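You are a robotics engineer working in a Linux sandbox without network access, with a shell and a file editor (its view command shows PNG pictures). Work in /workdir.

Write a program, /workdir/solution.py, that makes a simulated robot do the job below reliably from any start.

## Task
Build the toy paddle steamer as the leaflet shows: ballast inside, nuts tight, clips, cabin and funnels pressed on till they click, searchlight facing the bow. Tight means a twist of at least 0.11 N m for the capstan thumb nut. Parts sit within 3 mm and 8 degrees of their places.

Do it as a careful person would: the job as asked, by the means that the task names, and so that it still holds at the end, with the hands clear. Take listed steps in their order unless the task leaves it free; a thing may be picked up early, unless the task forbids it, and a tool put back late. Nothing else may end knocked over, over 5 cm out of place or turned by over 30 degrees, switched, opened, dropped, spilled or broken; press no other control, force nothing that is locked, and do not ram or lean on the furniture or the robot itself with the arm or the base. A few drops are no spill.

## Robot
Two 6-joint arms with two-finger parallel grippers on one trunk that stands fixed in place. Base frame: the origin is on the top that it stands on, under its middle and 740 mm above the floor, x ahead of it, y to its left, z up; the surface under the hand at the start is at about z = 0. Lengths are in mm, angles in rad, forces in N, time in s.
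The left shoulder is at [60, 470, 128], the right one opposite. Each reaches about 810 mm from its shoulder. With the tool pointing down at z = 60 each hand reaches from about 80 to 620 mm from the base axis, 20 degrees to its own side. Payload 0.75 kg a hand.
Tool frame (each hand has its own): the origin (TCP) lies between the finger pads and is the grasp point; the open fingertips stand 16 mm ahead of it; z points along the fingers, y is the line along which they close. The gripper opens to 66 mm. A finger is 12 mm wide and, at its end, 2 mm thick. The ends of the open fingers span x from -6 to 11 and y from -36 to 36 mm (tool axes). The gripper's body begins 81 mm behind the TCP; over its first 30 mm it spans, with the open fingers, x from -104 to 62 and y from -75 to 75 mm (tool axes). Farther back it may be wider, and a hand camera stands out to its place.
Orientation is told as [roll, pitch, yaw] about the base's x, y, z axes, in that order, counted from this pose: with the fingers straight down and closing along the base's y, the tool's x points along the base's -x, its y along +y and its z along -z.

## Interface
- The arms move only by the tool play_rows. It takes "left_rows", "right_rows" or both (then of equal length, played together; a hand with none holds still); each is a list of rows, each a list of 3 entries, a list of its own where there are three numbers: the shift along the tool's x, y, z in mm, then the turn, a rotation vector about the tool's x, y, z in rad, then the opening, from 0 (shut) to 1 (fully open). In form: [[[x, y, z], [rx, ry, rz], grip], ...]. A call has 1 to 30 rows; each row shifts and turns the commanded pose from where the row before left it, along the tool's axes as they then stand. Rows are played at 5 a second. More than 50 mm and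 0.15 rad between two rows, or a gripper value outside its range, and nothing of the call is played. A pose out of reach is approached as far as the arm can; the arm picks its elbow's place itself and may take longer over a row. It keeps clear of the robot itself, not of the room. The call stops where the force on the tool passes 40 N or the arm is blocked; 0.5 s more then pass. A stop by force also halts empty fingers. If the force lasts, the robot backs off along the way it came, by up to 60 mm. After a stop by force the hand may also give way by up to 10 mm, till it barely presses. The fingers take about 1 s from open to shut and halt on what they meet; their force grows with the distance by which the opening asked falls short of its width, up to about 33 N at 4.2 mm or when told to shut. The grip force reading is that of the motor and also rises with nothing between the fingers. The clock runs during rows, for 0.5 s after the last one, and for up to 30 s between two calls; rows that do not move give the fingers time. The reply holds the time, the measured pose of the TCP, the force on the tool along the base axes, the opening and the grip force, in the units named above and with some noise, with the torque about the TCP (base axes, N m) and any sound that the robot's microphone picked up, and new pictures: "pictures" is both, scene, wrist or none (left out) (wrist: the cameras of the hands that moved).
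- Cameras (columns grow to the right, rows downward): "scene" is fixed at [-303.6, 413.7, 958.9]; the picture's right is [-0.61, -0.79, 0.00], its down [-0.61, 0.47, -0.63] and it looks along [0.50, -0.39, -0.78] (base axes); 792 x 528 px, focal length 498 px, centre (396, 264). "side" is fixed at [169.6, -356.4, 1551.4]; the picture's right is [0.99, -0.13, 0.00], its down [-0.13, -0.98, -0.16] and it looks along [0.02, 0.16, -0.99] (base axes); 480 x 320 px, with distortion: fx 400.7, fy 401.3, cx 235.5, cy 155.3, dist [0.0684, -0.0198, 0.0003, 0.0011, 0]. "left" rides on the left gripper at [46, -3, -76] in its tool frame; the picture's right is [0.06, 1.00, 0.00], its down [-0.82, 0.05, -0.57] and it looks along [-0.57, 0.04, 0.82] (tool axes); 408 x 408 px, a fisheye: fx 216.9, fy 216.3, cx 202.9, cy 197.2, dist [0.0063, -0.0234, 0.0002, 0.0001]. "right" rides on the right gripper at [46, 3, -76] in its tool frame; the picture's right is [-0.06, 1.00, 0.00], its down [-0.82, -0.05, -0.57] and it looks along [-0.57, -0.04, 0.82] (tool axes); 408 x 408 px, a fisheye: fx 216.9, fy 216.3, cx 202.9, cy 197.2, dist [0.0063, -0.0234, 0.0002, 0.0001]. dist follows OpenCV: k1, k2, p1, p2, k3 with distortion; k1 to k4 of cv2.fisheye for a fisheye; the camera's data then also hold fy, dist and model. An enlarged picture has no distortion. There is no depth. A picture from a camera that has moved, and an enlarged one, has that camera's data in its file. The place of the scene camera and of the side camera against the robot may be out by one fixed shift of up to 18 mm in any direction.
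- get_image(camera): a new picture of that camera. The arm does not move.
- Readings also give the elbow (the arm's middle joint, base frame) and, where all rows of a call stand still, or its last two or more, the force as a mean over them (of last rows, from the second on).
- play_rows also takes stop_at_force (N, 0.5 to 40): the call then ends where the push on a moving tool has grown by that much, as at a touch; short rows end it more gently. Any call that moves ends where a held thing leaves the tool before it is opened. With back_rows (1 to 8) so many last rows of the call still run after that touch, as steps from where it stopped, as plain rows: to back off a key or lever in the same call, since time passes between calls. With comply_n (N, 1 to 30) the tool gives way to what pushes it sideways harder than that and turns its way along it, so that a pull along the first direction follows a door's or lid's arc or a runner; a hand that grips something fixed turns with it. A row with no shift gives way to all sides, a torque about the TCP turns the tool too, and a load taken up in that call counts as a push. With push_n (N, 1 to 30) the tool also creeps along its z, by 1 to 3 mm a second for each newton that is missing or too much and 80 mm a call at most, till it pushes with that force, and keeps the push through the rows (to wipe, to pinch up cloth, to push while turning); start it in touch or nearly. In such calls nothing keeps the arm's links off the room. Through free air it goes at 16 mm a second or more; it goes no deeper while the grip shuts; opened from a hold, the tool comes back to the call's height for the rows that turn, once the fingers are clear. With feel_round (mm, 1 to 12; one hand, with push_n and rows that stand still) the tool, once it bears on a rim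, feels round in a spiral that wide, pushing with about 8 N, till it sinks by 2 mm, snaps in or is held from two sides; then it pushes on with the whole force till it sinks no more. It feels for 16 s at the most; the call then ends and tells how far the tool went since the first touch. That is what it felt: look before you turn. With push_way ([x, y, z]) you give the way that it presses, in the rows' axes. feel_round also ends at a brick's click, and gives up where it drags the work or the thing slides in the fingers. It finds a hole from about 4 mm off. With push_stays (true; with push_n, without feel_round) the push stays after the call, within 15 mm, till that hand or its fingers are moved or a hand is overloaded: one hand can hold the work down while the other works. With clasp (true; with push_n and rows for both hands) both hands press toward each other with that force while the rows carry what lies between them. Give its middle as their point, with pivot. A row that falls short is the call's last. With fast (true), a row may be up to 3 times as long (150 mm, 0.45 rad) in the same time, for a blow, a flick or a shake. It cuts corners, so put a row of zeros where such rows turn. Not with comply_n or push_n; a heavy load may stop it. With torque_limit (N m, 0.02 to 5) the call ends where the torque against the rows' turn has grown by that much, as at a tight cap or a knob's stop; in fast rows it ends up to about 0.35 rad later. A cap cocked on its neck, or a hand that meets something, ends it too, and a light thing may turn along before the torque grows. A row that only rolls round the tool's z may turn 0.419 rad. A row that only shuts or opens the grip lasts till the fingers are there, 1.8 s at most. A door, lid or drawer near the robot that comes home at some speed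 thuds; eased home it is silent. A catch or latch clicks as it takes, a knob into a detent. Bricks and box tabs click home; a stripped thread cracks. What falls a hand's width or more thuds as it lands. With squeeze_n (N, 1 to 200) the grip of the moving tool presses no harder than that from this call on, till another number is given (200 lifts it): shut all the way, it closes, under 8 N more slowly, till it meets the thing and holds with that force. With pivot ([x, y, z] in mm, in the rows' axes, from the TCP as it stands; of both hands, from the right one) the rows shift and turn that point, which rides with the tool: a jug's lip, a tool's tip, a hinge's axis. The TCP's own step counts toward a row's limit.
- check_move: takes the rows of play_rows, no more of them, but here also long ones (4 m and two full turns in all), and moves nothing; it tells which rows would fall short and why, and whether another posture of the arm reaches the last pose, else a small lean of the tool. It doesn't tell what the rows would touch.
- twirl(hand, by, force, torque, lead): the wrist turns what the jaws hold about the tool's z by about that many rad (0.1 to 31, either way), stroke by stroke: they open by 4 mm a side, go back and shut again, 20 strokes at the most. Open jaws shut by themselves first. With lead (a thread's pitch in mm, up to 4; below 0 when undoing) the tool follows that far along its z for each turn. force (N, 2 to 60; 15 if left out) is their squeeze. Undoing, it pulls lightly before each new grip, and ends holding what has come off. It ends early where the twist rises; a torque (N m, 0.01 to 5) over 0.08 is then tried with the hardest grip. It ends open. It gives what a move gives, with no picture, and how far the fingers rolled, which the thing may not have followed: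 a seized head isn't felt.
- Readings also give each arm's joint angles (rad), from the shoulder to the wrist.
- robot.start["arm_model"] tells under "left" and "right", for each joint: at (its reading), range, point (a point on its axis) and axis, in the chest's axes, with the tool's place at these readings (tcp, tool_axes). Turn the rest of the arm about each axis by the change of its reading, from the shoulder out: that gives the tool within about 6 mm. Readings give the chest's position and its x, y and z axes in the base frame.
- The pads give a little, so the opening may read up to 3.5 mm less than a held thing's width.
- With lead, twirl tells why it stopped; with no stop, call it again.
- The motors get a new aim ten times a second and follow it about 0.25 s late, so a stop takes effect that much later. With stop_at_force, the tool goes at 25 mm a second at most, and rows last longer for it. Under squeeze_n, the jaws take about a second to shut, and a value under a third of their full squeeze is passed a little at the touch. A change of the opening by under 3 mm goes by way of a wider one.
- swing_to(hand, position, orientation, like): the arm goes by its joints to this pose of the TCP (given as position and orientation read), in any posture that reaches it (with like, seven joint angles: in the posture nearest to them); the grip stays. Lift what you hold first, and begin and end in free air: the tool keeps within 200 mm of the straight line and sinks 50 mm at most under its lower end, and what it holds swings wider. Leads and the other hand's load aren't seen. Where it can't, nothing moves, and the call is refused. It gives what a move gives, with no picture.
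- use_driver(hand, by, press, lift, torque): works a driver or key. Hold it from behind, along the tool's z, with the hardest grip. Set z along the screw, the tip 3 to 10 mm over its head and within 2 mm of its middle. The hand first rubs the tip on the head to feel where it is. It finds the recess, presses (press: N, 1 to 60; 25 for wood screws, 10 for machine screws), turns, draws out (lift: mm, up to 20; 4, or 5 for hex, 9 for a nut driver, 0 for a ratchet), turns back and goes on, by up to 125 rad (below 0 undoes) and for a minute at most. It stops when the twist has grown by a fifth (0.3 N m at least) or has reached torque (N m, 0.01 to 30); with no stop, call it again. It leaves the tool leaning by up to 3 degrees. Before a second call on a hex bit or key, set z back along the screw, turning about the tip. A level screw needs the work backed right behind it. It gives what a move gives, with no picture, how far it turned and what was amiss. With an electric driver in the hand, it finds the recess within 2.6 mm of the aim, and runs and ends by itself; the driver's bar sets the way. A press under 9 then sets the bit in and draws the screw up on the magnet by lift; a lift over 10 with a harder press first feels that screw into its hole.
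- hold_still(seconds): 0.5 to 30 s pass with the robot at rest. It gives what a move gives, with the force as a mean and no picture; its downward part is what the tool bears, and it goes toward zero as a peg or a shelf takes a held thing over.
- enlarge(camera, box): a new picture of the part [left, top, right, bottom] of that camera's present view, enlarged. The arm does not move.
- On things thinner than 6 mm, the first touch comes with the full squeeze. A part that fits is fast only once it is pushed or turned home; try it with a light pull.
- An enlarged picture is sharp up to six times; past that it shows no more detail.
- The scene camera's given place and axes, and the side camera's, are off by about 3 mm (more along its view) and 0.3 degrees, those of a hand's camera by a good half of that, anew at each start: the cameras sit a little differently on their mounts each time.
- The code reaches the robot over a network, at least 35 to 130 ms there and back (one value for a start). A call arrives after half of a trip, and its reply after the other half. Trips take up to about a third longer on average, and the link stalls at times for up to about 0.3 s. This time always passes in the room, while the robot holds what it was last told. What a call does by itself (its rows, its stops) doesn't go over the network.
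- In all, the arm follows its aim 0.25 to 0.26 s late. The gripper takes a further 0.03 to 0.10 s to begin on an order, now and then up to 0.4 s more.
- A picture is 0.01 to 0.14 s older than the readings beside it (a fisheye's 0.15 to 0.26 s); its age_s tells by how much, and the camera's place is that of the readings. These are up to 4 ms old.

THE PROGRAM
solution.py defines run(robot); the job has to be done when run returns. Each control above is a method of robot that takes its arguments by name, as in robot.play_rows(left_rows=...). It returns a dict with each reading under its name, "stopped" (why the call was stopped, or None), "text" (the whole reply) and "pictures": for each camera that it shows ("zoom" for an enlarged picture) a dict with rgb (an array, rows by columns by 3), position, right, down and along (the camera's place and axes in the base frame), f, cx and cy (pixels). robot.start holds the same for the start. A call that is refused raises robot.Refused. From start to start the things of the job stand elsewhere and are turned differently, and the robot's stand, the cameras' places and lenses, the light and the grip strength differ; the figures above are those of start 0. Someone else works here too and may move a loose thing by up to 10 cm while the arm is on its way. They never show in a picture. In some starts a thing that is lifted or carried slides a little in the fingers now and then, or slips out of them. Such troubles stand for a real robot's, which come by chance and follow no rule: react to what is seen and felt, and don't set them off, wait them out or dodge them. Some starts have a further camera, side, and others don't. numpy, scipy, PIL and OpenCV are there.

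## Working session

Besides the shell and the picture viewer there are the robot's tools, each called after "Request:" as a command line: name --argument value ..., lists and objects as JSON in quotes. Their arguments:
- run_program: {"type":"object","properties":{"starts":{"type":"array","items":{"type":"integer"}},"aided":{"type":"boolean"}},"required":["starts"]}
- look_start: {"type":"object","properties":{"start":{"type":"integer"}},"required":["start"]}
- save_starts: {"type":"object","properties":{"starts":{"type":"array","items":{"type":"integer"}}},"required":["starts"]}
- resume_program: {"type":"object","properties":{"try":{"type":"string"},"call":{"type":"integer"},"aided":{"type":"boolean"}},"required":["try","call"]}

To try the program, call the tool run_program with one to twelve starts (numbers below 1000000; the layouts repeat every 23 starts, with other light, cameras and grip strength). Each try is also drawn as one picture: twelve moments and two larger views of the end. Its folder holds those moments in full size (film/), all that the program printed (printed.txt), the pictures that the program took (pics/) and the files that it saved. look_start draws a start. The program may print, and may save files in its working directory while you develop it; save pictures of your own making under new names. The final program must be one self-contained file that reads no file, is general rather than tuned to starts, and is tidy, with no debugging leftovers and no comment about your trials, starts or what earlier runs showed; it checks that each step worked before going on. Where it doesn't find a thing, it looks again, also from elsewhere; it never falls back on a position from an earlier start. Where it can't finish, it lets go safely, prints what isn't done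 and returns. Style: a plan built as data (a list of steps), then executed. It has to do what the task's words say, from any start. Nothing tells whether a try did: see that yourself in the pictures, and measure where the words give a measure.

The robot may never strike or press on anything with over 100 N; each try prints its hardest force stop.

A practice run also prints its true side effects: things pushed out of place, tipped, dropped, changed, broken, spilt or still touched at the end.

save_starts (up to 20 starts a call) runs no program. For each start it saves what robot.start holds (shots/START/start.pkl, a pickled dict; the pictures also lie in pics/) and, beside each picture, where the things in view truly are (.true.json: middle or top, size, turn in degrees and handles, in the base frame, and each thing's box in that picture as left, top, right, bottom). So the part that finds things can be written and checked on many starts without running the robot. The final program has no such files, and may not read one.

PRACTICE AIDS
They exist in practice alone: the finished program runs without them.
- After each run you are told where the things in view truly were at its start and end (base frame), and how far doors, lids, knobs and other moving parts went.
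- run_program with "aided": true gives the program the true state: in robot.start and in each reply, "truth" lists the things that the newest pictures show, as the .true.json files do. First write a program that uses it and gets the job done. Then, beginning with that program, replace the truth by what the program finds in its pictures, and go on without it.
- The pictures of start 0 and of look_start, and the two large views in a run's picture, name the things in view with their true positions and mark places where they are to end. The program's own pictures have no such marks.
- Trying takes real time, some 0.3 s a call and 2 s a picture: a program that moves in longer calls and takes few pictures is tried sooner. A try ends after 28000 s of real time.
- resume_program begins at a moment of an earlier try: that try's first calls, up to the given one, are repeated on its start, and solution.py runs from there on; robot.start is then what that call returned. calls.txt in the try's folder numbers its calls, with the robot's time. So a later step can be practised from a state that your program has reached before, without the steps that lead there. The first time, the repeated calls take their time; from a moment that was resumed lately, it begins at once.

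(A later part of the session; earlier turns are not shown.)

```bash
cd /workdir; cat src/i_build.py src/j_plan.py
```

```text
class Builder(Workplace):
    """Takes parts, carries them over and fits them."""

    def __init__(self, robot):
        super().__init__(robot)
        self.fitted = {}

    def seat_of(self, step):
        return self.fitted[step.on].T @ step.seat

    # -- choosing grips

    @staticmethod
    def pick_rise(name):
        return max(MESHES[name].points[:, 2].max() - KINDS[name].height + 40, 90 if name == "deck" else 55)

    def pairings(self, name, take, give):
        """The cheapest way to combine costs by lean and yaw of taking a part and of giving it: cost, lean, yaw."""
        kind = KINDS[name]
        period = 2 * PI / kind.order if kind.order and name != "crown" else 1e-4
        alike = np.abs(wrap(kind.yaws[:, None] - kind.yaws, period)) < 0.01
        total = take + np.where(alike, give[:, None], np.inf).min(axis=2)
        lean, yaw = np.unravel_index(np.argmin(total), total.shape)
        return total[lean, yaw], LEANS[lean], kind.yaws[yaw]

    def plan(self, step, things):
        """Which of these parts to take, with which arm and grip, and where to set it down if it has to change hands."""
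        bench, name, rise = self.bench, step.name, self.pick_rise(step.name)
        give = {arm: bench.grasp_costs(arm, name, lifted(self.seat_of(step), 2), step.depth + 25, things) for arm in self.arms}
        if step.finish == "screw":
            for costs in give.values():
                costs[1:] = np.inf
        take = {(thing, arm): bench.grasp_costs(arm, name, thing.T, rise, [thing]) for thing in things for arm in self.arms}
        ways = [(*self.pairings(name, costs, give[arm]), thing, arm, None) for (thing, arm), costs in take.items()]
        best = min(ways, key=lambda way: way[0])
        detour = 8.0 + 6 * (name in ("mast", "funnel", "deck"))
        last = min(self.arms, key=lambda arm: give[arm].min())
        (thing, first), costs = min(take.items(), key=lambda item: item[1].min())
        if best[0] > costs.min() + give[last].min() + detour:
            for spot in bench.relay_spots(thing, (first, last)):
                for yaw in np.arange(0, 360 / KINDS[name].order, 30) * DEG if KINDS[name].order in (1, 2, 4) else [0.0]:
                    T = at(*spot, yaw)
                    there = {arm: bench.grasp_costs(arm, name, T, rise, [thing]) for arm in {first, last}}
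                    cost, lean, turn = self.pairings(name, costs, there[first])
                    ways.append((cost + self.pairings(name, there[last], give[last])[0] + detour, lean, turn, thing, first, T))
                best = min(ways, key=lambda way: way[0])
                if best[0] < costs.min() + give[last].min() + detour + 3:
                    break
        cost, lean, yaw, thing, arm, relay = best
        log("plan", name=name, cost=cost, lean=lean / DEG, yaw=yaw / DEG, side=arm.side, at=thing.T[:3, 3], relay=None if relay is None else relay[:3, 3])  # dev
        if cost > 150:
            raise Trouble(f"no grip on the {name} has room")
        return thing, arm, grasp_pose(name, yaw, lean), relay

    def best_seat(self, seat, rise):
        """Of the look-alike poses on a seat, the turn at which the held part is best let down."""
        turns = variants(self.held.name)
        tools = lifted(seat, 2) @ turns @ inv(self.in_hand)
        costs = self.bench.costs(self.holder, tools, roomy_opening(self.held.name), rise)
        if costs.min() > 150:
            raise Trouble(f"the {self.held.name} cannot be brought there as it is held")
        return turns[np.argmin(costs)]

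    # -- taking and setting down

    def take(self, step):
        """Pick up a part for this step. Returns where it has to be set down, if it has to."""
        if not self.bench.likeliest(step.name):
            self.find_again(step.name)
        things = self.bench.likeliest(step.name)
        if not things:
            raise Trouble(f"no {step.name} has been found")
        for _ in range(4):
            thing, arm, grasp, relay = self.plan(step, things)
            planned, arm.opening = thing.T, 1.0
            self.travel(arm, arm.chain.solve(lifted(planned @ grasp, self.pick_rise(step.name))))
            self.locate(arm, thing)
            change = gap(planned, thing.T)
            if norm(change[:3]) < 8 and norm(change[3:]) < 5 * DEG:
                break
            things = [thing]
        arm.opening = roomy_opening(step.name) / FULL_OPENING
        arm.settle(lifted(thing.T @ grasp, self.pick_rise(step.name) - 25), within=2.5, speed=120, tries=2)
        arm.settle(lifted(thing.T @ grasp, 6), within=2.0, speed=80, tries=2)
        close = arm.look(apply(thing.T, thing.mesh.points))
        found = self.refine(close, step.name, thing.T, close.fingers + self.bench.screens([thing]))
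        log("close", view=close, name=step.name, T=found.T, score=found.score, moved=gap(thing.T, found.T), tool=arm.tool)  # dev
        if found.score < 0.4:
            arm.line(lifted(arm.tool, self.pick_rise(step.name)))
            raise Missing(thing)
        thing.T = found.T
        arm.settle(thing.T @ grasp, within=1.0)
        before = arm.tool  # dev
        arm.grip(0)
        in_hand = inv(arm.tool) @ thing.T
        log("grip", name=step.name, width=arm.width, miss=gap(thing.T @ grasp, before), shift=gap(before, arm.tool), text=arm.reply["text"][:0])  # dev
        if abs(arm.width - KINDS[step.name].width + 1) > 4.5:
            self.let_go(arm, self.pick_rise(step.name))
            raise Trouble(f"the fingers did not close on the {step.name} as they should")
        in_hand[1, 3] -= apply(in_hand, [KINDS[step.name].x, 0, KINDS[step.name].height])[1]
        self.held, self.holder, self.in_hand = thing, arm, in_hand
        self.bench.things.remove(thing)
        arm.line(lifted(arm.tool, 40), speed=80)
        self.check_hold()
        return relay

    def let_go(self, arm, rise, opening=FULL_OPENING):
        arm.ease()
        arm.grip(opening)
        self.held = self.holder = None
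        arm.line(lifted(arm.tool, rise), speed=80)

    def set_down(self, spot):
        arm, thing = self.holder, self.held
        spot = spot @ self.best_seat(spot, 40)
        self.travel(arm, arm.chain.solve(lifted(spot, 40) @ inv(self.in_hand)))
        self.see_held(arm.look(apply(arm.tool @ self.in_hand, thing.mesh.points)))
        arm.settle(lifted(spot, 7) @ inv(self.in_hand), within=2.0)
        self.check_hold()
        foot = (arm.tool @ self.in_hand)[:3, 3]
        arm.dip(foot, foot[2] - spot[2, 3] + 5)
        log("down", name=thing.name, z=(arm.tool @ self.in_hand)[2, 3] - spot[2, 3])  # dev
        thing.T = levelled(arm.tool @ self.in_hand, spot[2, 3])
        self.bench.things.append(thing)
        self.let_go(arm, self.pick_rise(thing.name), min(roomy_opening(thing.name) + 6, FULL_OPENING))

    # -- fitting

    def see_mouth(self, step, turn):
        """Measure the held part and the one it goes on in one picture. Returns its pose where they will meet."""
        arm, parent = self.holder, self.fitted[step.on]
        mouth = step.seat @ turn @ at(z=step.depth)
        points = np.r_[apply(arm.tool @ self.in_hand, self.held.mesh.points), apply(parent.T @ step.seat, self.held.mesh.points)]
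        view = arm.look(points, 8)
        self.see_held(view)
        fit = Fit([view], alone(parent.mesh), parent.T, firmness(1.0, 0.5, 2.5 if parent.name == "mast" else 0.3, 0.7),
                  screens=view.fingers + self.held_body() + self.bench.screens([parent]), reach=(2.5, 1.5, 1, 0.6, 0.4))
        log("mouth", view=view, name=parent.name, T=fit.T, support=fit.support, seen=fit.seen, moved=gap(parent.T, fit.T), held=self.held_body()[0][1], hname=self.held.name)  # dev
        T = fit.T if fit.support > 0.4 else parent.T
        return (levelled(T @ mouth) if parent.name == "mast" else T @ mouth)

    def trim(self, mouth):
        """Correct the arm until the part, let down by the shoulder, would meet the mouth squarely."""
        arm = self.holder
        arm.relax()
        for _ in range(7):
            part = arm.tool @ self.in_hand
            miss = gap(part, mouth)
            miss[:3] -= arm.way_down(part[:3, 3])[0] * -miss[2]
            if norm(miss[:2]) < 0.35 and abs(miss[5]) * self.held.mesh.radius < 0.4:
                break
            arm.nudge(0.7 * miss * [1, 1, 0, 0, 0, 1], part[:3, 3])
        log("trim", tries=_, miss=miss * [1, 1, 1, 57.3, 57.3, 57.3], above=part[2, 3] - mouth[2, 3])  # dev

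    def enter(self, step, turn):
        """Start the held part on its peg or in its hole, trying round about if it lands on the rim."""
        arm, bite = self.holder, min(step.depth, 7)
        mouth = self.see_mouth(step, turn)
        for x, y in SEARCH:
            arm.settle(lifted(mouth, 5) @ inv(self.in_hand), within=1.8)
            self.check_hold()
            mouth = self.see_mouth(step, turn)
            aside = levelled(arm.tool @ pose(axes=DOWNWARD))[:3, :3] @ [x, y, 0]
            self.trim(pose(mouth[:3, 3] + aside, mouth[:3, :3]))
            foot = (arm.tool @ self.in_hand)[:3, 3]
            arm.dip(foot, foot[2] - mouth[2, 3] + bite + 4)
            miss = gap(mouth, arm.tool @ self.in_hand)
            log("dip", name=step.name, aside=(x, y), miss=np.r_[miss[:3] @ levelled(arm.tool @ pose(axes=DOWNWARD))[:3, :3], miss[3:] / DEG], view=arm.look(apply(mouth, self.held.mesh.points), 10))  # dev
            if -miss[2] > bite / 2 or step.finish == "screw" or step.name == "ballast":
                return mouth
        arm.line(lifted(arm.tool, 25))
        raise Trouble(f"the {step.name} does not go on")

    def push_home(self, step, mouth):
        arm = self.holder
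        left = (arm.tool @ self.in_hand)[2, 3] - mouth[2, 3] + step.depth
        if left > 4 and step.finish != "screw":
            arm.line(lifted(arm.tool, -left), speed=40, free=False)
        for newtons in (3, 6, 9, 12) if step.finish == "click" else (1.5,):
            arm.press(apply(arm.tool @ self.in_hand, [0, 0, KINDS[step.name].height]), newtons)
            left = (arm.tool @ self.in_hand)[2, 3] - mouth[2, 3] + step.depth
            log("press", newtons=newtons, left=left, force=arm.force, heard=arm.heard)  # dev
            if "snap" in arm.heard or "click" in arm.heard or arm.reply["stopped"]:
                break

    def screw_down(self):
        arm = self.holder
        for _ in range(6):
            arm.read(self.robot.twirl(hand=arm.side, by=31, force=15, torque=0.16, lead=1.0))
            log("twirl", text=arm.reply["text"], z=arm.tool[2, 3], view=arm.look())  # dev
            if arm.reply["stopped"]:
                break
        arm.opening = arm.width / FULL_OPENING
        arm.forget_aim()

    def fit(self, step):
        """Fit the held part, let go of it and see that it sits."""
        arm, thing = self.holder, self.held
        turn = self.best_seat(self.seat_of(step), step.depth + 25)
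        if step.name == "deck":
            self.peek_at_boat(arm, lifted(self.seat_of(step) @ turn, step.depth + 25) @ inv(self.in_hand))
        self.travel(arm, arm.chain.solve(lifted(self.seat_of(step) @ turn, step.depth + 25) @ inv(self.in_hand)))
        if step.name != "deck":
            self.see_boat(arm)
        arm.heard = ""
        mouth = self.enter(step, turn)
        self.push_home(step, mouth)
        if step.finish == "screw":
            self.screw_down()
        thing.place = self.fitted[step.on].place @ step.seat @ turn
        thing.T = self.hull.T @ thing.place
        self.bench.things.append(thing)
        self.fitted[step.label] = thing
        self.let_go(arm, self.pick_rise(step.name) - 15, roomy_opening(step.name))
        self.check_seat(arm, step)

    def check_seat(self, arm, step):
        thing = self.fitted[step.label]
        arm.grip(FULL_OPENING)
        self.see_boat(arm)
        view = arm.look(apply(thing.T, thing.mesh.points), 12)
        fit = Fit([view], alone(thing.mesh), thing.T, firmness(2, 3, 3, 5), screens=view.fingers + self.bench.screens([thing]),
                  reach=(4, 2.5, 1.5, 1, 0.6))
        miss = gap(at(), inv(thing.T) @ fit.T)
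        log("seat", view=view, name=step.name, T=fit.T, support=fit.support, seen=fit.seen, miss=miss * [1, 1, 1, 57.3, 57.3, 57.3])  # dev

    def do(self, step):
        for _ in range(6):
            try:
                relay = self.take(step)
            except Missing as missing:
                self.bench.things.remove(missing.thing)
                if not self.bench.likeliest(step.name):
                    self.find_again(step.name, missing.thing.middle)
                continue
            if relay is None:
                return self.fit(step)
            self.set_down(relay)
        raise Trouble(f"the {step.name} cannot be brought to its place")


# ---------------------------------------------------------------- the leaflet

SEARCH = [(0, 0), (0.9, 0), (-0.9, 0), (0, 0.8), (0, -0.8), (1.7, 0), (-1.7, 0)]   # mm along the tool's x and y

# Each part goes on an earlier one: its seat in that one's frame, how deep they engage, and how it is made fast.
Step = collections.namedtuple("Step", "label name on seat depth finish")
PLAN = [
    Step("paddle wheel", "paddle wheel", "hull", at(-135.5, 0, 6.6), 11, "lay"),
    Step("ballast", "ballast", "hull", at(15, 0, 8), 4, "lay"),
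    Step("port clip", "clip", "hull", at(-135.5, 47, 31.3), 11.3, "click"),
    Step("starboard clip", "clip", "hull", at(-135.5, -47, 31.3), 11.3, "click"),
    Step("deck", "deck", "hull", at(39, 0, 40), 17.4, "lay"),
    Step("port life ring", "life ring", "deck", at(-109, 35, 4), 11.8, "lay"),
    Step("starboard life ring", "life ring", "deck", at(-109, -35, 4), 11.8, "lay"),
    Step("stern nut", "nut", "hull", at(-68.2, 0, 44), 13.4, "screw"),
    Step("bow nut", "nut", "hull", at(98.3, 0, 44), 13.4, "screw"),
    Step("cabin", "cabin", "deck", at(-28.8, 0, 4), 11, "click"),
    Step("port funnel", "funnel", "cabin", at(36, 17, 32.6), 12.4, "click"),
    Step("starboard funnel", "funnel", "cabin", at(36, -17, 32.6), 12.4, "click"),
    Step("wheelhouse", "wheelhouse", "cabin", at(-28, 0, 32.6), 8.2, "lay"),
    Step("port crown", "crown", "port funnel", at(z=65.5), 8.5, "lay"),
    Step("starboard crown", "crown", "starboard funnel", at(z=65.5), 8.5, "lay"),
    Step("roof", "roof", "wheelhouse", at(z=21), 7, "lay"),
    Step("mast", "mast", "deck", at(107, 0, 4), 17, "lay"),
    Step("searchlight", "searchlight", "roof", at(z=11), 10, "lay"),
    Step("basket", "basket", "mast", at(z=50), 54, "lay"),
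    Step("pennant", "pennant", "mast", at(z=82), 22, "lay"),
]
```

```bash
cd /workdir; cat src/b_models.py; cat dev/logs.py dev/run11.py dev/sl.sh dev/lg.py dev/build.py
```

```text
# ---------------------------------------------------------------- the kit (mm; z up from the foot, x to the bow)

def boat_outline(stern, shoulder, bow, half):
    a = np.linspace(-PI / 2, PI / 2, 21)
    return np.r_[np.c_[shoulder + (bow - shoulder) * np.cos(a), half * np.sin(a)], [[stern, half], [stern, -half]]]


def peg(colour, radius, low, high, x=0.0, y=0.0, n=24):
    return lathe(colour, [(radius, low), (radius, high), (0, high)], x, y, n=n)


def tube(colour, outer, inner, low, high, x=0.0, y=0.0, n=24):
    return lathe(colour, [(outer, low), (outer, high), (inner, high), (inner, low), (outer, low)], x, y, n=n)


def hull_mesh():
    outlines = boat_outline(-95.2, 79.5, 170, 55.1), boat_outline(-95.2, 78, 162, 52), rounded(134, 74, 4, 15.1)
    top, keel, well = spoked(outlines, [15.0, 0.0])
    hull = Mesh(loft("blue", (top, 40), (well, 40)),
                *[decal("blue", rectangle(74.8, 15.6, -132.6, y), at(z=31.3)) for y in (-47, 47)],
                *[block("blue", 5.4, 13.6, 31.3, 42.6, -135.5 + x, y) for x in (-7.4, 7.4) for y in (-47, 47)],
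                *[peg("steel", 2.9, 40, 57.4, x, n=12) for x in (-68.2, 98.3)],
                vague=[*[block("blue", 74.8, 15.6, 0, 31.3, -132.6, y) for y in (-47, 47)],
                       loft("blue", (keel, 0), (top, 32), (top, 40)), loft("blue", (well, 40), (well, 7), (well * 0, 7))])
    walls = [(-95, -52, -55, 55), (-52, 82, 37, 55), (-52, 82, -55, -37), (82, 125, -55, 55), (125, 150, -47, 47), (150, 170, -34, 34)]
    hull.boxes = np.r_[hull.boxes[:-2], [[(x0, y0, 0), (x1, y1, 40)] for x0, x1, y0, y1 in walls], [[(-52, -37, 0), (82, 37, 7)]]]
    return hull


def deck_mesh():
    outline = boat_outline(-127, 42.5, 127, 52.2)
    return Mesh(loft("tan", (outline, 4), (outline * 0, 4)), block("tan", 100, 46.5, 4, 15, -28.8),
                *[peg("tan", 5.5, 4, 15.8, -109, y) for y in (-35, 35)], tube("tan", 10, 6.6, 4, 21, 107),
                *[decal("any", circle(3.4, 16, x), at(z=4)) for x in (-107.2, 59.2)],
                vague=[loft("tan", (outline * 0, 0), (outline, 0), (outline, 4))], rounding=0.4)


def windows(count, pitch, length, height, z, half_width, yaw):
    wall = at(yaw=yaw) @ pose((0, half_width, z), rot([-PI / 2, 0, 0]))
    return [decal("glass", rectangle(length, height, (k - (count - 1) / 2) * pitch), wall) for k in range(count)]


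def cabin_mesh():
    return Mesh(block("white", 107.7, 54.7, 0, 32.6), block("white", 29.5, 29.5, 32.6, 40.8, -28),
                *[peg("white", 5.5, 32.6, 45, 36, y) for y in (-17, 17)],
                *[w for yaw in (0, PI) for w in windows(6, 16.85, 11.2, 13.5, 19.7, 27.35, yaw)], rounding=1.2)


def wheel_mesh():
    axle = pose((0, 0, 29), rot([-PI / 2, 0, 0]))
    rims = [lathe("red", [(22, y), (29, y), (29, y + 3), (22, y + 3), (22, y)], place=axle, n=32) for y in (-23, 20)]
    return Mesh(*rims, *[lathe(colour, [(0, -y), (r, -y), (r, y), (0, y)], place=axle)
                         for colour, r, y in (("red", 7, 37), ("steel", 4, 54))],
                vague=[lathe("red", [(0, -22), (27, -22), (27, 22), (0, 22)], place=axle)])


def crown_mesh():
    star = np.tile([1, 0.918, 0.88, 0.918], 8)[:, None] * circle(1, 32)
    return Mesh(loft("yellow", (circle(10.3, 32), 0), (circle(10.3, 32), 8.2), (12.8 * star, 13), (10.5 * star, 13),
                     (circle(6.6, 32), 9), (circle(6.6, 32), 0), (circle(10.3, 32), 0)))


def searchlight_mesh():
    lamp = lathe(["yellow"] * 5 + ["lens"], [(0, -10.3), (4.5, -10.3), (8.4, -5.2), (8.4, 8), (9.4, 8), (9.4, 10.4), (0, 10.4)],
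                 place=pose((0, 0, 21), rot([0, PI / 2, 0])))
    return Mesh(lathe("yellow", [(0, 0), (10.3, 0), (10.3, 13.4), (0, 13.4)]), lamp)


def tray_mesh(*holders):
    levels = [(302, 272, 8, 0), (302, 272, 8, 9), (292, 262, 4, 9), (292, 262, 4, 4)]
    tray = Mesh(loft("grey", *[(rounded(*size), z) for *size, z in levels], (rounded(0, 0, 0), 4)), *holders, rounding=1.5)
    rims = [[(x - a, y - b, 0), (x + a, y + b, 10)]
            for x, y, a, b in ((148, 0, 3, 136), (-148, 0, 3, 136), (0, 133, 151, 3), (0, -133, 151, 3))]
    tray.boxes = np.r_[tray.boxes[1:], rims, [[(-150, -135, 0), (150, 135, 4)]]]
    return tray


def leaflet_mesh():
    lean = pose(axes=rot([0, -60 * DEG, 0]))
    sheet = Mesh(decal("white", rectangle(305, 426, 152.5), lean))
    steps = np.linspace(0, 305, 13)[:, None] * lean[[0, 2], 0]
    sheet.boxes = np.array([[(x, -215, 0), (250, 215, z)] for x, z in zip(steps[:-1, 0], steps[1:, 1])])
    return sheet


def finger_mesh(side):
    levels = [(-32, 26, 3, 34, -80), (-29, 30, 3, 26, -50), (-24, 28, 3, 25, -40), (-22, 21.5, 2, 23, -37),
              (-2, 10.3, -1, 2.5, 17), (4, 4, 0, 0, 17)]
    return Mesh(loft("black", *[(rectangle(x1 - x0, y1 - y0, (x0 + x1) / 2, side * (y0 + y1) / 2), z)
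                                for x0, x1, y0, y1, z in levels]))


def fingertip_mesh(side):
    """The outline of a fingertip as the hand's camera sees it."""
    corners = np.array([(14.68, 21.76, -20), (8.94, -0.18, 16.74), (-1.2, -0.27, 16.74), (-14.21, 3.35, -20)])
    corners = corners[::side] * [1, side, 1]
    hub = np.tile(corners.mean(axis=0), (4, 1))
    tip = Mesh(loft("black", (corners[:, :2], corners[:, 2]), (hub[:, :2], hub[:, 2])))
    tip.sharp &= tip.source < 3
    return tip


TORUS = np.arange(13) * PI / 6 - PI / 2
SQUARE = [rectangle(36, 36), rectangle(30, 30)]
MESHES = {
    "hull": hull_mesh(),
    "deck": deck_mesh(),
    "cabin": cabin_mesh(),
    "paddle wheel": wheel_mesh(),
    "crown": crown_mesh(),
    "searchlight": searchlight_mesh(),
    "ballast": Mesh(block(["steel", "any", "steel"], 80, 30, 0, 16), rounding=1.5),
    "clip": Mesh(block("yellow", 28, 16, 12.4, 16), *[block("yellow", 3.2, 16, 0, 12.4, x) for x in (-12.4, 12.4)],
                 rounding=0.6),
    "life ring": Mesh(lathe("orange or white", np.c_[10.05 + 3.8 * np.cos(TORUS), 3.8 + 3.8 * np.sin(TORUS)], n=32)),
    "nut": Mesh(lathe("black", [(0, 0), (8.7, 0), (8.7, 15), (12, 15), (12, 25), (6, 26.5), (0, 27)])),
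    "funnel": Mesh(lathe(["black", "black", "red", "black", "black", "black", "black"],
                         [(0, 0), (8.7, 0), (8.7, 45.3), (8.7, 56), (8.7, 65.5), (5.6, 65.5), (5.6, 74), (0, 74)])),
    "wheelhouse": Mesh(loft("white", (SQUARE[0], 0), (SQUARE[0], 28), (SQUARE[1], 28), (SQUARE[1], 0), (SQUARE[0], 0)),
                       *[w for k in range(4) for w in windows(2, 15.5, 11, 11, 17, 18, k * PI / 2)], rounding=0.8),
    "roof": Mesh(block("red", 29, 29, 0, 7), block("red", 44, 44, 7, 11), peg("red", 7, 11, 21), rounding=1.2),
    "mast": Mesh(lathe("brown", [(0, 0), (6, 0), (6, 50), (4, 50), (4, 82), (2.5, 82), (2.5, 104), (0, 104)])),
    "basket": Mesh(lathe("green", [(4.5, 0), (13, 0), (13, 14), (11.2, 14), (11.2, 3.3), (4.5, 3.3), (4.5, 0)], n=32)),
    "pennant": Mesh(tube("red", 6, 3, 0, 17.6), prism("red", np.array([[-5.8, 2.4], [-5.8, 16.5], [-29, 9.7]]), -0.6, 0.6,
                                                       place=pose(axes=rot([PI / 2, 0, 0])))),
    "hull tray": tray_mesh(*[block("grey", 40, 3, 4, 9, -62, y) for y in (60, 101)],
                           *[peg("grey", 2.5, 4, 12, -60, y, n=12) for y in (-18, -88)]),
    "fittings tray": tray_mesh(*[peg("grey", r, 4, z, x, y, n=16) for x, y, r, z in (
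        (-35, 96, 8.5, 16), (-35, 32, 8.5, 16), (-35, -32, 7, 14), (-35, -96, 4, 14), (-105, -96, 2.5, 18),
        (-105, 96, 9, 11), (-105, 32, 9, 11), (35, -96, 10, 17))]),
    "leaflet": leaflet_mesh(),
}
POLE = Mesh(peg("black", 54, 0, 100, n=12), block("black", 170, 180, 630, 770, -115),
            lathe("black", [(28, 0), (28, 660), (0, 660)], place=pose((0, 0, 50), rot([0, -15 * DEG, 0])), n=12))
LINKS = [Mesh(peg("black", 115, -128, -100, n=12), peg("black", 85, -100, 50, n=12)), Mesh(block("black", 125, 125, -30, 330, -25)),
         Mesh(block("black", 95, 115, -30, 340)), Mesh(block("black", 190, 165, -230, -72, -18), block("black", 70, 140, -72, 20))]
FINGERS = finger_mesh(1), finger_mesh(-1)
FINGERTIPS = fingertip_mesh(1), fingertip_mesh(-1)
FINGER_LENGTH = 16.7


class Kind:
    """How a kind of thing is told and gripped.

    order is that of its symmetry about z (0 if round). The jaws close over its width, along its y turned by
    each of the yaws; they touch it at the height and at x, that deep behind the fingertips.
    """

    def __init__(self, paint, order, width=0.0, height=0.0, deep=5.0, yaws=(0, 180), x=0.0, count=1, perch=0.0):
        self.paint, self.order, self.count, self.perch = paint, order, count, perch
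        self.width, self.height, self.deep, self.yaws, self.x = width, height, deep, np.array(yaws) * DEG, x


ANY, SQUARELY = range(0, 360, 15), (0, 90, 180, 270)
KINDS = {
    "hull": Kind("blue", 1),
    "leaflet": Kind("white", 1),
    "hull tray": Kind("grey", 1),
    "fittings tray": Kind("grey", 1),
    "deck": Kind("tan", 1, 46.5, 10.5, 4.5, x=-10),
    "cabin": Kind("white", 1, 54.7, 24, 8),
    "paddle wheel": Kind("red", 2, 46, 52, 8),
    "funnel": Kind("red", 0, 17.4, 50, 8, ANY, count=2),
    "wheelhouse": Kind("white", 4, 36, 21, 6, SQUARELY),
    "roof": Kind("red", 4, 44, 9, 4.5, SQUARELY),
    "ballast": Kind("steel", 2, 30, 11, 6),
    "mast": Kind("brown", 0, 12, 42, 7, ANY),
    "searchlight": Kind("yellow", 1, 20.6, 10, 5, SQUARELY),
    "clip": Kind("yellow", 2, 28, 11, 5, (90, 270), count=2),
    "crown": Kind("yellow", 8, 25, 11, 6, range(0, 360, 45), count=2),
    "nut": Kind("black", 0, 24, 20, 7, ANY, count=2),
    "basket": Kind("green", 0, 26, 9, 5, ANY),
    "life ring": Kind("orange", 0, 27.7, 3.8, 3.8, ANY, count=2, perch=7.0),
    "pennant": Kind("red", 1, 12, 12, 5),
}
PARTS = [name for name, kind in KINDS.items() if kind.width]
import pickle,time,traceback,os,sys
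np.set_printoptions(precision=2,suppress=True,linewidth=200)
STATE=dict(calls=0,t=0.0)
def say(*a):
    with open('log.txt','a') as f: print(*a,file=f)
class Counted:
    def __init__(s,robot): s._r=robot
    def __getattr__(s,k):
        v=getattr(s._r,k)
        if not callable(v) or k=='Refused': return v
        def call(**kw):
            STATE['calls']+=1;r=v(**kw);STATE['t']=r.get('time_s',STATE['t'])
            if r.get('stopped'): say('   STOPPED',k,r['stopped'][:150],[(x,r[x]) for x in r if x.endswith(('position','_force','angles')) and x[:5] in('left_','right') and 'grasp' not in x and (x[:4] in str(list(kw)) or x[:4] in str(kw.get('hand')))])
            extra=[l for l in r.get('text','').splitlines() if k in('play_rows',) and not l.startswith(('left_','right_','time_s','chest','left joints allow','right joints allow','stops so far','stopped in'))]
            if extra: say('   TEXT',' / '.join(extra)[:300])
            return r
        return call
def log(tag,**kw):
    line=' '.join(f'{k}={(np.array(v).round(2).tolist() if isinstance(v,(np.ndarray,list,float,tuple)) else v)}'.replace(', ',',') for k,v in kw.items() if k not in('view','things','T','tool','held'))
    if 'things' in kw: kw['things']=[(t.name,t.T,t.score) for t in kw['things']]
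    if 'view' in kw:
        v=kw['view'];kw['view']={k:x for k,x in v.__dict__.items() if k not in('rgb','cache','fingers','robot')}
        kw['view']['fingerT']=[T for _,T in getattr(v,'fingers',[])]
        kw['view']['jpg']=cv2.imencode('.jpg',v.rgb[...,::-1],[cv2.IMWRITE_JPEG_QUALITY,96,cv2.IMWRITE_JPEG_SAMPLING_FACTOR,cv2.IMWRITE_JPEG_SAMPLING_FACTOR_444])[1]
    STATE['n']=STATE.get('n',-1)+1
    say(f"#{STATE['n']} t{STATE['t']:.0f} c{STATE['calls']} {tag} {line}")
    with open('log.pkl','ab') as f: pickle.dump((tag,kw),f)
def save_state(job,k):
    d=dict(arms=[{x:v for x,v in a.__dict__.items() if x in('mount','told_mount','offsets','opening','wood','aim','edges','heading','told','width','force')} for a in job.arms],
      things=[(t.name,t.T,t.score,t.place,[l for l,x in job.fitted.items() if x is t]) for t in job.bench.things],bare=job.bench.bare,clutter=job.bench.clutter,shift=job.scene_shift,calls=STATE['calls'],step=k)
    pickle.dump(d,open(f'state{k}.pkl','wb'));say(f'== step {k} {PLAN[k].label if k<len(PLAN) else ""} call {STATE["calls"]} t {STATE["t"]:.0f} cpu {time.process_time():.0f}')
def load_state(robot,folder,k):
    import types
    d=pickle.load(open(f'{folder}/state{k}.pkl','rb'));job=Builder(types.SimpleNamespace(start=pickle.load(open(f'{folder}/start.pkl','rb'))));job.robot=robot
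    for a,x in zip(job.arms,d['arms']): a.__dict__.update(x);a.robot=robot
    for n,T,s,p,l in d['things']:
        t=Thing(n,T,s);t.place=p;job.bench.things.append(t)
        for x in l: job.fitted[x]=t
    job.bench.bare,job.bench.clutter,job.scene_shift=d['bare'],d['clutter'],d['shift'];job.hull=job.fitted['hull'];STATE['calls']=d['calls']
    return job
def guarded(f):
    def run(robot):
        try: f(robot)
        except Exception as e:
            say(traceback.format_exc());print('FAILED',repr(e)[:150],traceback.extract_tb(e.__traceback__)[-1][1:3])
        print(f'cpu {time.process_time():.0f} mem',__import__('resource').getrusage(0).ru_maxrss//1024)
    return run
def trace(a):
    with open('trace.pkl','ab') as f: pickle.dump(dict(c=STATE['calls'],t=STATE['t'],side=a.side,told=a.told,aim=getattr(a,'aim',None),edges=np.array(getattr(a,'edges',0)),force=a.force,torque=a.reply.get(a.side+'_wrist_torque'),width=a.width,tool=a.tool,grasp=a.reply.get(a.side+'_grasp_force')),f)
@guarded
def run(robot):
    pickle.dump(dict(robot.start),open('start.pkl','wb'));job=Builder(Counted(robot))
    job.survey();job.fitted['hull']=job.hull
    say([(t.name,t.T[:2,3].round().tolist(),round(t.score,2)) for t in job.bench.things],job.bench.wanted())
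    for k,step in enumerate(PLAN):
        save_state(job,k);job.do(step)
    save_state(job,k+1)
#!/bin/bash
# sl.sh run start [from-pattern]
grep -v "calibrate\|^  File\|^     \|^    [a-z~^]\|Traceback\|^$" /workdir/runs/$1_start$2/log.txt | sed -e 's/name=//; s/\.0\([], ]\)/\1/g; s/-0\([],]\)/0\1/g; s/ hname=.*//; s/ text=$//' | cut -c1-${W:-200}
exec(open('/workdir/dev/lib.py').read())
def entries(folder):
    out=[]
    with open(f'/workdir/runs/{folder}/log.pkl','rb') as f:
        while True:
            try: out.append(pickle.load(f))
            except (EOFError,pickle.UnpicklingError): return out
def view_of(kw):
    v=View.__new__(View);d=dict(kw['view']);v.rgb=cv2.imdecode(d.pop('jpg'),1)[...,::-1].copy();v.fingers=list(zip(FINGERS,d.pop('fingerT')));v.__dict__.update(d);v.cache={};return v
def picture(tag,kw,size=None,lines=True):
    v=view_of(kw);k=size/v.size[0]
    im=cv2.resize(v.rgb,None,fx=k,fy=k,interpolation=cv2.INTER_CUBIC if k>1 else cv2.INTER_AREA)
    if not lines: return im
    bodies=[]
    if 'things' in kw: bodies=[(MESHES[n],T) for n,T,s in kw['things']]
    elif 'T' in kw: bodies=[(MESHES[kw.get('name','hull')],kw['T'])]
    held=[(MESHES[kw['hname']],kw['held'])] if 'held' in kw else []
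    for b in bodies:
        try: draw(v,[b],v.fingers+held+[x for x in bodies if x is not b and x[0] not in (MESHES['hull tray'],MESHES['fittings tray'])],k,im,count=500)
        except Exception as e: pass
    for b in held: draw(v,[b],v.fingers,k,im,col=(255,0,255),count=500)
    if 'things' in kw and tag in('scene','inspect'):
        for n,T,s in kw['things']:
            u=v.project(T[:3,3])*k
            if np.all(np.abs(u)<5000): cv2.putText(im,f'{n} {s:.2f}',(int(u[0])+8,int(u[1])+18),0,.45,(255,255,0),1,cv2.LINE_AA)
    return im
if __name__=='__main__' and len(sys.argv)>2 and sys.argv[0].endswith('lg.py'):
    # lg.py folder n1 n2 ... | folder:n ...
    n=sum(a.isdigit() for a in sys.argv[1:]);ims=[];folder=None;cache={};lines=True;W=1600
    for a in sys.argv[1:]:
        if a=='raw': lines=False;continue
        if a.startswith('w='): W=int(a[2:]);continue
        if '_start' in a: folder=a;continue
        if folder not in cache: cache[folder]=entries(folder)
        cols=min(n,{4:2 if W<1300 else 4,5:3,6:3,9:3}.get(n,4));a=max(i for i in range(int(a)+1) if 'view' in cache[folder][i][1]);tag,kw=cache[folder][a];im=picture(tag,kw,min(W//cols,1600 if tag=='scene' else 800),lines=lines)
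        cv2.putText(im,f'{folder[:3]}/{folder[9:]} #{a} {tag}',(5,15),0,.5,(255,255,255),1,cv2.LINE_AA);ims.append(im)
    h,w=ims[0].shape[:2]
    ims=[cv2.resize(i,(w,h),interpolation=cv2.INTER_AREA) for i in ims];ims+=[ims[0]*0]*(-len(ims)%cols)
    cv2.imwrite('/workdir/pics/m.png',np.vstack([np.hstack(ims[i:i+cols]) for i in range(0,len(ims),cols)])[...,::-1])
import sys,glob,re
# usage: build.py final | build.py [extra dev files...]
final=sys.argv[1:]==['final']
s=''.join(open(f).read() for f in sorted(glob.glob('/workdir/src/*.py')))
if final: s=''.join(l for l in s.splitlines(True) if not l.rstrip().endswith('# dev'))
else: s+=''.join('\n\n'+open(f).read() for f in sys.argv[1:])
compile(s,'solution.py','exec');open('/workdir/solution.py','w').write(s);print(len(s.splitlines()),'lines')
```

```bash
cd /workdir; cat src/f_bench.py src/e_search.py
```

```text
# ---------------------------------------------------------------- what is where, and the ways round it

POSTS = np.array([(0, 0, 52, 45), (0, 0, 42, 100), (-15, 0, 24, 500),      # the robot's own: x, y, radius, top
                  (60, 470, 112, 25), (60, 470, 75, 190), (60, -470, 112, 25), (60, -470, 75, 190)], float)
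ALCOVE = np.array([[-420.0, -312.0], [375.0, 988.0]])   # the table's corners, between walls, from the fittings tray
SHELF_HEIGHT = 640.0
SURE = 0.68
LEANS = np.array([0, 10, -10, 20, -20, 30, -30, 40, -40, 50, -50]) * DEG


def distance_to(cells):
    """How far each cell of the table is from the nearest of these, in mm."""
    return 5 * np.minimum(cv2.distanceTransform((~cells).astype(np.uint8), cv2.DIST_L2, 3), 200)


def hand_balls(opening):
    """Balls (x, y, z, radius in the tool's frame) that cover the hand."""
    sections = [(16.7, -1.5, 9, 0, 1, 0), (9, -4.5, 10.5, 0.7, 5, 0.3), (0, -8, 12, 1.5, 10, 1), (-10, -11, 13, 3, 15, 2),
                (-23, -15, 15, 5, 21, 3), (-38, -22, 25, 6, 24, 4), (-55, -28, 28, 7, 28, 6)]
    fingers = [(x, side * (opening / 2 + y), z, r) for z, x0, x1, y0, y1, r in sections
               for x in np.linspace(x0, x1, 3 if z > -20 else 4) for y in (y0, y1) for side in (1, -1)]
    body = [(x, y, -89, 14) for x in np.linspace(-27, 54, 5) for y in np.linspace(-67, 67, 8)]
    bump = [(x, y, -97, 16) for x in (-50, -72, -94) for y in (-18, 0, 18)]
    return np.array(fingers + body + bump + [(52, 0, -84, 22), (0, 0, -135, 50), (0, 0, -200, 45)])


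def grasp_pose(name, yaw, lean):
    """The tool's pose in the frame of a part that it holds."""
    kind = KINDS[name]
    pad = 0.0 if name == "nut" else 3.0
    return at(kind.x, 0, kind.height, yaw) @ pose(axes=rot([0, lean, 0]) @ DOWNWARD) @ at(-pad, 0, kind.deep - FINGER_LENGTH)


def roomy_opening(name):
    return min(KINDS[name].width + (8 if name == "ballast" else 11), FULL_OPENING)


def variants(name):
    """Turns about z that leave a part as it is."""
    order = 24 if name == "crown" else KINDS[name].order or 24
    return np.array([at(yaw=k * 2 * PI / order) for k in range(order)])


class Bench:
    """The things on the table, and which of its cells have been seen bare."""

    def __init__(self):
        self.things, self.walls = [], np.array([[-100.0, -570.0], [670.0, 570.0]])
        self.bare = np.zeros(TABLE.shape[:2], bool)
        self.clutter = np.full(TABLE.shape[:2], 999.0, np.float32)

    def named(self, name):
        return [thing for thing in self.things if thing.name == name]

    def loose(self):
        return [thing for thing in self.things if thing.name in PARTS and thing.place is None]

    def screens(self, without=()):
        return [thing.screen for thing in self.things if thing not in without and thing.score >= 0.5]

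    def wanted(self):
        return [name for name in PARTS if sum(thing.score >= SURE for thing in self.named(name)) < KINDS[name].count]

    def likeliest(self, name):
        """The loose parts of a kind, without the rivals that are left over."""
        ranked = sorted(self.named(name), key=lambda thing: (thing.place is None, -thing.score))
        return [thing for thing in ranked[:KINDS[name].count] if thing.place is None]

    def search(self, view, screens=(), region=None, names=None):
        """Look for the parts that are missing or in doubt, large ones first; the likeliest and one rival are kept."""
        names = self.wanted() if names is None else names
        for group in (PARTS[:4], PARTS[4:]):
            sure = [thing for thing in self.things if thing.score >= SURE]
            found = [thing for name in group if name in names for thing in hunt(view, name, sure, screens, region)
                     if self.to_posts(thing.middle) > 0 and self.to_walls(thing.middle) > 20]
            doubtful = [thing for thing in self.things if thing.score < SURE]
            self.things = sure
            for thing in sorted(found + doubtful, key=lambda thing: -thing.score):
                kin = self.named(thing.name)
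                needed = len(kin) < KINDS[thing.name].count
                rival = len(kin) == KINDS[thing.name].count and thing.score > max(0.55, min(other.score for other in kin) - 0.15)
                if thing.score > 0.4 and (needed or rival) and not any(
                        thing.overlaps(other) for other in self.things if not other.name.endswith("tray")):
                    self.things.append(thing)

    def mark_bare(self, view, screens=()):
        on_tray = np.zeros(self.bare.shape, bool)
        for tray in self.named("hull tray") + self.named("fittings tray"):
            on_tray |= np.all(np.abs(apply(inv(tray.T), TABLE)[..., :2]) < (156, 141), axis=-1)
        small = view.shrunk(view.size[0] / 800)
        pixels = small.project(TABLE)
        wood, grey = (sample(small.paint(name), pixels) > 0.3 for name in ("wood", "grey"))
        bare = (wood | (grey & on_tray & (sample(small.paint("black"), pixels) < 0.9))) & small.shows(pixels)
        bare &= norm(TABLE - view.T[:3, 3]) < 2 * view.T[2, 3]
        bare[bare] = in_sight(view, TABLE[bare], screens)
        self.bare |= bare

    def unexplained(self, margin, least):
        """Patches, at least so many cells wide, that were neither seen bare nor lie at a known thing."""
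        cells = ~self.bare & (self.clearance(TABLE + UP * 12, trays=False, clutter=False, doubts=False) > margin)
        return cv2.morphologyEx(cells.astype(np.uint8), cv2.MORPH_OPEN, np.ones((least, least))) > 0

    def mark_clutter(self):
        """Whatever else stands at the back of the table is taken to be tall."""
        self.clutter = distance_to(self.unexplained(25, 6) & (TABLE[..., 0] > self.walls[1, 0] - 125))

    def to_walls(self, points):
        return np.minimum((self.walls[1] - points[..., :2]).min(axis=-1), points[..., 1] - self.walls[0, 1])

    @staticmethod
    def to_posts(points):
        return np.min([np.maximum(norm(points[..., :2] - (x, y)) - radius, points[..., 2] - top) for x, y, radius, top in POSTS], axis=0)

    def elbow_room(self, arm, q):
        return self.to_walls(arm.chain.elbow_corners(q)).min(axis=-1) - 32

    def clearance(self, points, without=(), trays=True, clutter=True, doubts=True):
        """The distance from points to the nearest thing, post or wall; exact up to 60 mm."""
        flat = points.reshape(-1, 3)
        room = np.min([self.to_walls(flat), self.to_posts(flat), SHELF_HEIGHT - flat[:, 2]], axis=0)
        if clutter:
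            cells = (flat[:, 1::-1] - TABLE[0, 0, 1::-1]) / 5
            room = np.minimum(room, np.maximum(sample(self.clutter, cells) - 5, flat[:, 2] - 170))
        for thing in self.things:
            if thing in without or (thing.name.endswith("tray") and not trays) or (thing.score < SURE and not doubts):
                continue
            local = apply(inv(thing.T), flat)
            low, high = thing.mesh.boxes[:, 0].min(axis=0), thing.mesh.boxes[:, 1].max(axis=0)
            near = np.flatnonzero(norm(np.maximum(np.maximum(low - local, local - high), 0)) < np.minimum(room, 60))
            room[near] = np.minimum(room[near], thing.distance(flat[near]))
        return room.reshape(points.shape[:-1])

    def margins(self, tools, balls, without=()):
        """For each tool pose, the room that each ball has."""
        points = balls[:, :3] @ np.swapaxes(tools[..., :3, :3], -1, -2) + tools[..., None, :3, 3]
        return np.minimum(self.clearance(points, without), points[..., 2] + 2) - balls[:, 3]

    def costs(self, arm, tools, opening, rise, without=()):
        """How awkward it is to come down onto each tool pose: near the joints' limits, or near things."""
        tools = np.array(tools)
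        flat = tools.reshape(-1, 4, 4)
        stages = np.repeat(flat[:, None], 3, axis=1)
        stages[..., 2, 3] += [0, min(rise, 25), rise]
        q = arm.chain.solve(stages)
        room = np.minimum(arm.chain.room(q), np.nan_to_num(self.elbow_room(arm, q)) / 150).min(axis=1)
        cost = np.where(room > 0.03, (np.maximum(0.3 - room, 0) / 0.15) ** 2, np.inf)
        fit = np.flatnonzero(np.isfinite(cost))
        if len(fit):
            balls = hand_balls(opening)
            margin = self.margins(stages[fit, :2], balls, without).min(axis=1)
            wanted = 3 + 0.7 * np.minimum(balls[:, 3], 10)
            cost[fit] += np.sum(0.4 * np.clip(1 - margin / wanted, 0, 1) ** 2 + 3 * np.maximum(-margin, 0), axis=1)
            cost[fit] += 0.03 * q[fit, 0, 5] ** 2
        return cost.reshape(tools.shape[:-2])

    def grasp_costs(self, arm, name, T, rise, without=(), leans=LEANS):
        """Costs by lean and yaw of holding a part at pose T."""
        grasps = np.array([[grasp_pose(name, yaw, lean) for yaw in KINDS[name].yaws] for lean in leans])
        return self.costs(arm, T @ grasps, roomy_opening(name), rise, without) + (leans[:, None] / (20 * DEG)) ** 2

    def route(self, arm, goal, load=None):
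        """Joint angles from here to the goal, as low as leaves room for the hand and what it carries."""
        balls = hand_balls(FULL_OPENING)[::2]
        balls = balls if load is None else np.r_[balls, load]
        start, best = arm.q, None
        ends = self.margins(arm.chain.forward(np.array([start, goal])), balls).min(axis=1)
        for swing_in, height, pull_in in itertools.product((0, 1), (0, 150, 190, 230, 270, 310, 350), (1.0, 0.8, 1.4)):
            corners = [raised(arm.chain, q, height, pull_in) for q in (start, goal)]
            inward = [q + (np.clip(q[0], *sorted(-np.sign(arm.chain.shoulder[1]) * np.array([0.35, 1.0]))) - q[0]) * np.eye(6)[0]
                      for q in corners]
            corners = [start, corners[0], *inward * swing_in, corners[1], goal]
            legs = [steps(arm.chain, a, b) for a, b in zip(corners, corners[1:])]
            path = np.concatenate([steps(arm.chain, a, b, 0.5) for a, b in zip(corners, corners[1:])])
            tools = arm.chain.forward(path)
            away = norm(tools[:, None, :2, 3] - arm.chain.forward(np.array([start, goal]))[:, :2, 3])
            lowest = (tools[:, 2:3, :3] @ balls[:, :3].T)[:, 0].min(axis=1) + tools[:, 2, 3]
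            needed = np.minimum(np.min(ends - 4 + 0.5 * away, axis=1), 25)
            spare = min(np.min(self.margins(tools, balls).min(axis=1) - needed),
                        np.min(lowest - np.minimum(1.2 * away.min(axis=1), 100)),
                        3 * (self.elbow_room(arm, path).min() - min(self.elbow_room(arm, np.array([start, goal])).min() - 2, 10)))
            if best is None or spare > best[0]:
                best = spare, np.concatenate([np.r_[leg, leg[-1:]] for leg, a in zip(legs, corners) if norm(leg[-1] - a) > 1e-6] or legs)
            if spare >= 0:
                break
        if best[0] < 0: log("route", spare=best[0], start=start, goal=goal, side=arm.side)  # dev
        if best[0] < -20:
            raise Trouble("there is no clear way for the arm")
        return best[1]

    def viewpoints(self, arm, point, distance, leans=(0, 15, -15, 30, -30, 45, -45)):
        """Joint angles from which the hand's camera sees a point beyond the fingertips, and their leans."""
        turns = [(yaw, lean * DEG) for lean in leans for yaw in np.arange(16) * PI / 8]
        stand_off = at(*(-arm.mount[:3, 3] - distance * unit(np.array([-0.08, 0, 1]))))
        tools = np.array([at(*point, yaw) @ pose(axes=rot([0, lean, 0]) @ DOWNWARD) @ stand_off for yaw, lean in turns])
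        q = arm.chain.solve(tools)
        fit = np.flatnonzero((arm.chain.room(q) > 0.08) & (self.elbow_room(arm, q) > 15))
        fit = fit[self.margins(tools[fit], hand_balls(FULL_OPENING)).min(axis=1) > 30] if len(fit) else fit
        return q[fit], np.abs(turns)[fit, 1]

    def relay_spots(self, thing, arms):
        """Bare places on the table, clear of things, that these arms reach; the best first."""
        grid = TABLE[16:110:2, ::2].reshape(-1, 3)
        radius = norm(thing.mesh.points[:, :2]).max()
        unseen = distance_to(self.unexplained(10, 4))[16:110:2, ::2].ravel()
        levels = np.zeros(len(grid))
        for tray in self.named("hull tray") + self.named("fittings tray"):
            levels[np.all(np.abs(apply(inv(tray.T), grid)[:, :2]) < (151, 136), axis=1)] = 4
        grid = grid + levels[:, None] * UP
        level = copy.copy(self)
        level.things = [other for other in self.things if other is not thing]
        room = np.minimum(level.side_room(grid), unseen) - radius
        reach = np.array([norm(grid[:, :2] - arm.chain.shoulder[:2]) for arm in arms])
        worth = np.minimum(room, 45) - 0.4 * np.maximum(reach.max(axis=0) - 490, 0) - 0.4 * np.maximum(260 - reach.min(axis=0), 0)
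        worth = worth - 0.01 * norm(grid - thing.T[:3, 3]) - 1000 * (room < 6)
        spots = []
        while len(spots) < 5 and worth.max() > -100:
            spots.append(grid[np.argmax(worth)])
            worth[norm(grid - spots[-1]) < 45] = -1000
        return spots

    def side_room(self, points):
        """The level distance from points on a floor to whatever stands on it."""
        room = np.minimum(self.to_walls(points) - 60, self.to_posts(points))
        for thing in self.things:
            boxes = thing.mesh.boxes[thing.mesh.boxes[:, 1, 2] > 5] if thing.name.endswith("tray") else thing.mesh.boxes
            local = apply(inv(thing.T), points)[:, None, :2]
            out = np.maximum(np.maximum(boxes[:, 0, :2] - local, local - boxes[:, 1, :2]), 0)
            room = np.minimum(room, norm(out).min(axis=1))
        return room


def raised(chain, q, height, pull_in):
    """The posture with the tool lifted to a height, and its reach scaled as asked or as far as needed."""
    T = chain.forward(q)
    if T[2, 3] >= height and pull_in == 1:
        return q
    out = (T[:3, 3] - chain.shoulder) * [1, 1, 0]
    for share in np.arange(np.clip(pull_in, min(280 / norm(out), 1), max(400 / norm(out), 1)), 0.5, -0.04):
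        lift = chain.solve(pose(T[:3, 3] - (1 - share) * out + max(height - T[2, 3], 0) * UP, T[:3, :3]), q)
        if chain.room(lift) > min(chain.room(q), 0.1) - 0.03:
            return lift
    return q - [0, 0.3, 0, 0, 0, 0]


def steps(chain, a, b, share=1.0):
    """Joint angles from a to b, without a, no farther apart than a share of the longest row."""
    tools = chain.forward(np.linspace(a, b, 9))
    length = max(norm(np.diff(tools[:, :3, 3], axis=0)).max() / 44, norm(np.diff(tools[:, :3, :3], axis=0).reshape(8, 9)).max() / 0.195)
    return np.linspace(a, b, int(8 * length / share) + 2)[1:]


# ---------------------------------------------------------------- finding things in pictures

class Thing:
    """Something on the table at pose T. A fitted part also has its place in the boat's frame."""

    def __init__(self, name, T, score=1.0):
        self.name, self.mesh, self.T, self.score = name, MESHES[name], T, score
        self.place = None

    @property
    def body(self):
        return self.mesh, self.T

    @property
    def screen(self):
        """The body as it hides others; a tray is sunk a little, lest its floor hide what stands on it."""
        return self.mesh, lifted(self.T, -3.5 if self.name.endswith("tray") else 0)

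    @property
    def middle(self):
        return apply(self.T, self.mesh.middle)

    def distance(self, points):
        """From points to the boxes round this thing; below 0 inside."""
        local = apply(inv(self.T), points)[..., None, :]
        out = np.maximum(self.mesh.boxes[:, 0] - local, local - self.mesh.boxes[:, 1])
        return (norm(np.maximum(out, 0)) + np.minimum(out.max(axis=-1), 0)).min(axis=-1)

    def overlaps(self, other):
        return any(np.mean(a.distance(apply(b.T, b.mesh.spots[:60])) < -1.5) > 0.15 for a, b in ((self, other), (other, self)))


def floor_level(point, things):
    for thing in things:
        if thing.name.endswith("tray") and np.all(np.abs(apply(inv(thing.T), point)[:2]) < (151, 136)):
            return 4.0
    return 0.0


def turnings(name):
    """Upright attitudes of a kind of thing that look different."""
    order = KINDS[name].order
    if name in ("leaflet", "hull tray", "fittings tray"):
        return [at(yaw=a * DEG) for a in range(-20, 21, 5)]
    return [at(yaw=a * DEG) for a in np.arange(0, 360 / order, 7.5)] if order else [at()]


def places_to_try(view, name, things, screens, region):
    """Points at the height of the thing's middle round which the picture shows its paint."""
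    kind, mesh = KINDS[name], MESHES[name]
    grid = TABLE.reshape(-1, 3) + mesh.middle[2] * UP
    if region is not None:
        grid = grid[norm(grid[:, :2] - region[0][:2]) < region[1]]
    grid = grid[view.shows(view.project(grid), 0)]
    if not len(grid):
        return grid
    small = view.cache.setdefault("small", view.shrunk(np.median([view.scale(p) for p in grid[::97]]) / 0.7))
    pixels, scale = small.project(grid), small.scale(np.median(grid, axis=0))
    paint = small.paint(kind.paint)
    if kind.paint == "black":
        size = 2 * int(22 * scale) + 1
        paint = paint - cv2.morphologyEx(paint, cv2.MORPH_OPEN, np.ones((size, size)))
    if kind.paint == "tan":
        size = 2 * int(90 * scale) + 1
        paint = paint * np.minimum(3 * cv2.blur(small.paint("grey"), (size, size)), 1)
    size = 2 * int(np.ptp(mesh.points, axis=0).min() / 4 * scale) + 1
    grid = grid[sample(cv2.blur(paint, (size, size)), pixels) > 0.4]
    if kind.paint in ("white", "steel"):
        size = 2 * int(mesh.radius / 2 * scale) + 1
        grid = grid[sample(cv2.blur(sum(edge_maps(small)), (size, size)), small.project(grid)) > 0.12]
    return grid[in_sight(view, grid, screens)]


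def judge(view, name, T, screens, floor, belief=firmness(8, 2, 1.5, 8)):
    """Fit a guess to the picture; the thing's score tells how well edges and paint agree."""
    mesh = MESHES[name]
    middle, grain = apply(T, mesh.middle), max(mesh.radius / 25, 0.8)
    part = view.crop(middle, mesh.radius + 4 * grain).shrunk(view.scale(middle) * grain / 2.5)
    fit = Fit([part], alone(mesh), T, belief, screens=screens, reach=(2.5 * grain, grain), count=200)
    paint, share = paint_match(part, mesh, fit.T, screens)
    if KINDS[name].paint in ("red", "yellow", "black"):
        paint *= 1 - 0.7 * spill(part, mesh, fit.T, KINDS[name].paint)
    if name == "ballast":
        paint *= min(0.3 + spill(part, mesh, fit.T, "wood or grey" if floor else "wood"), 1.0)
    return Thing(name, fit.T, min(fit.support, fit.all_round, 1.0) * paint * min(share / 0.6, 1.0))


def hunt(view, name, things, screens=(), region=None, attitudes=None):
    """Likely poses of a kind of thing in a view, apart from the things that are known."""
    mesh, found = MESHES[name], []
    screens = list(screens) + [thing.screen for thing in things]
    seeds = places_to_try(view, name, things, screens, region)
    while len(seeds):
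        reach = max(0.09 * norm(seeds[0] - view.T[:3, 3]), mesh.radius)
        near = seeds[norm(seeds - seeds[0]) < 1.6 * reach]
        middle = (near.min(axis=0) + near.max(axis=0)) / 2
        radius = np.abs(near - middle).max() + 0.3 * mesh.radius + 4
        seeds = seeds[norm(seeds - seeds[0]) >= 1.6 * reach]
        poses = []
        for A in attitudes or turnings(name):
            points = apply(A, mesh.points)
            foot = np.r_[apply(A, mesh.middle)[:2], points[:, 2].min()]
            poses.append(at(*middle[:2], floor_level(middle, things) + KINDS[name].perch) @ at(*-foot) @ A)
        for rank in slide(view, mesh, poses, radius, peaks=2 if radius > mesh.radius else 1, rivals=3):
            tried = [judge(view, name, T, screens, floor_level(T[:3, 3], things))
                     for score, T in rank if score > max(0.1, 0.7 * rank[0][0])]
            found += sorted(tried, key=lambda thing: -thing.score)[:1]
    kept = []
    for thing in sorted(found, key=lambda thing: -thing.score):
        if not any(norm(thing.middle - other.middle) < mesh.radius for other in kept) \
                and not any(thing.overlaps(other) for other in things if not other.name.endswith("tray")):
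            kept.append(thing)
    return kept
```

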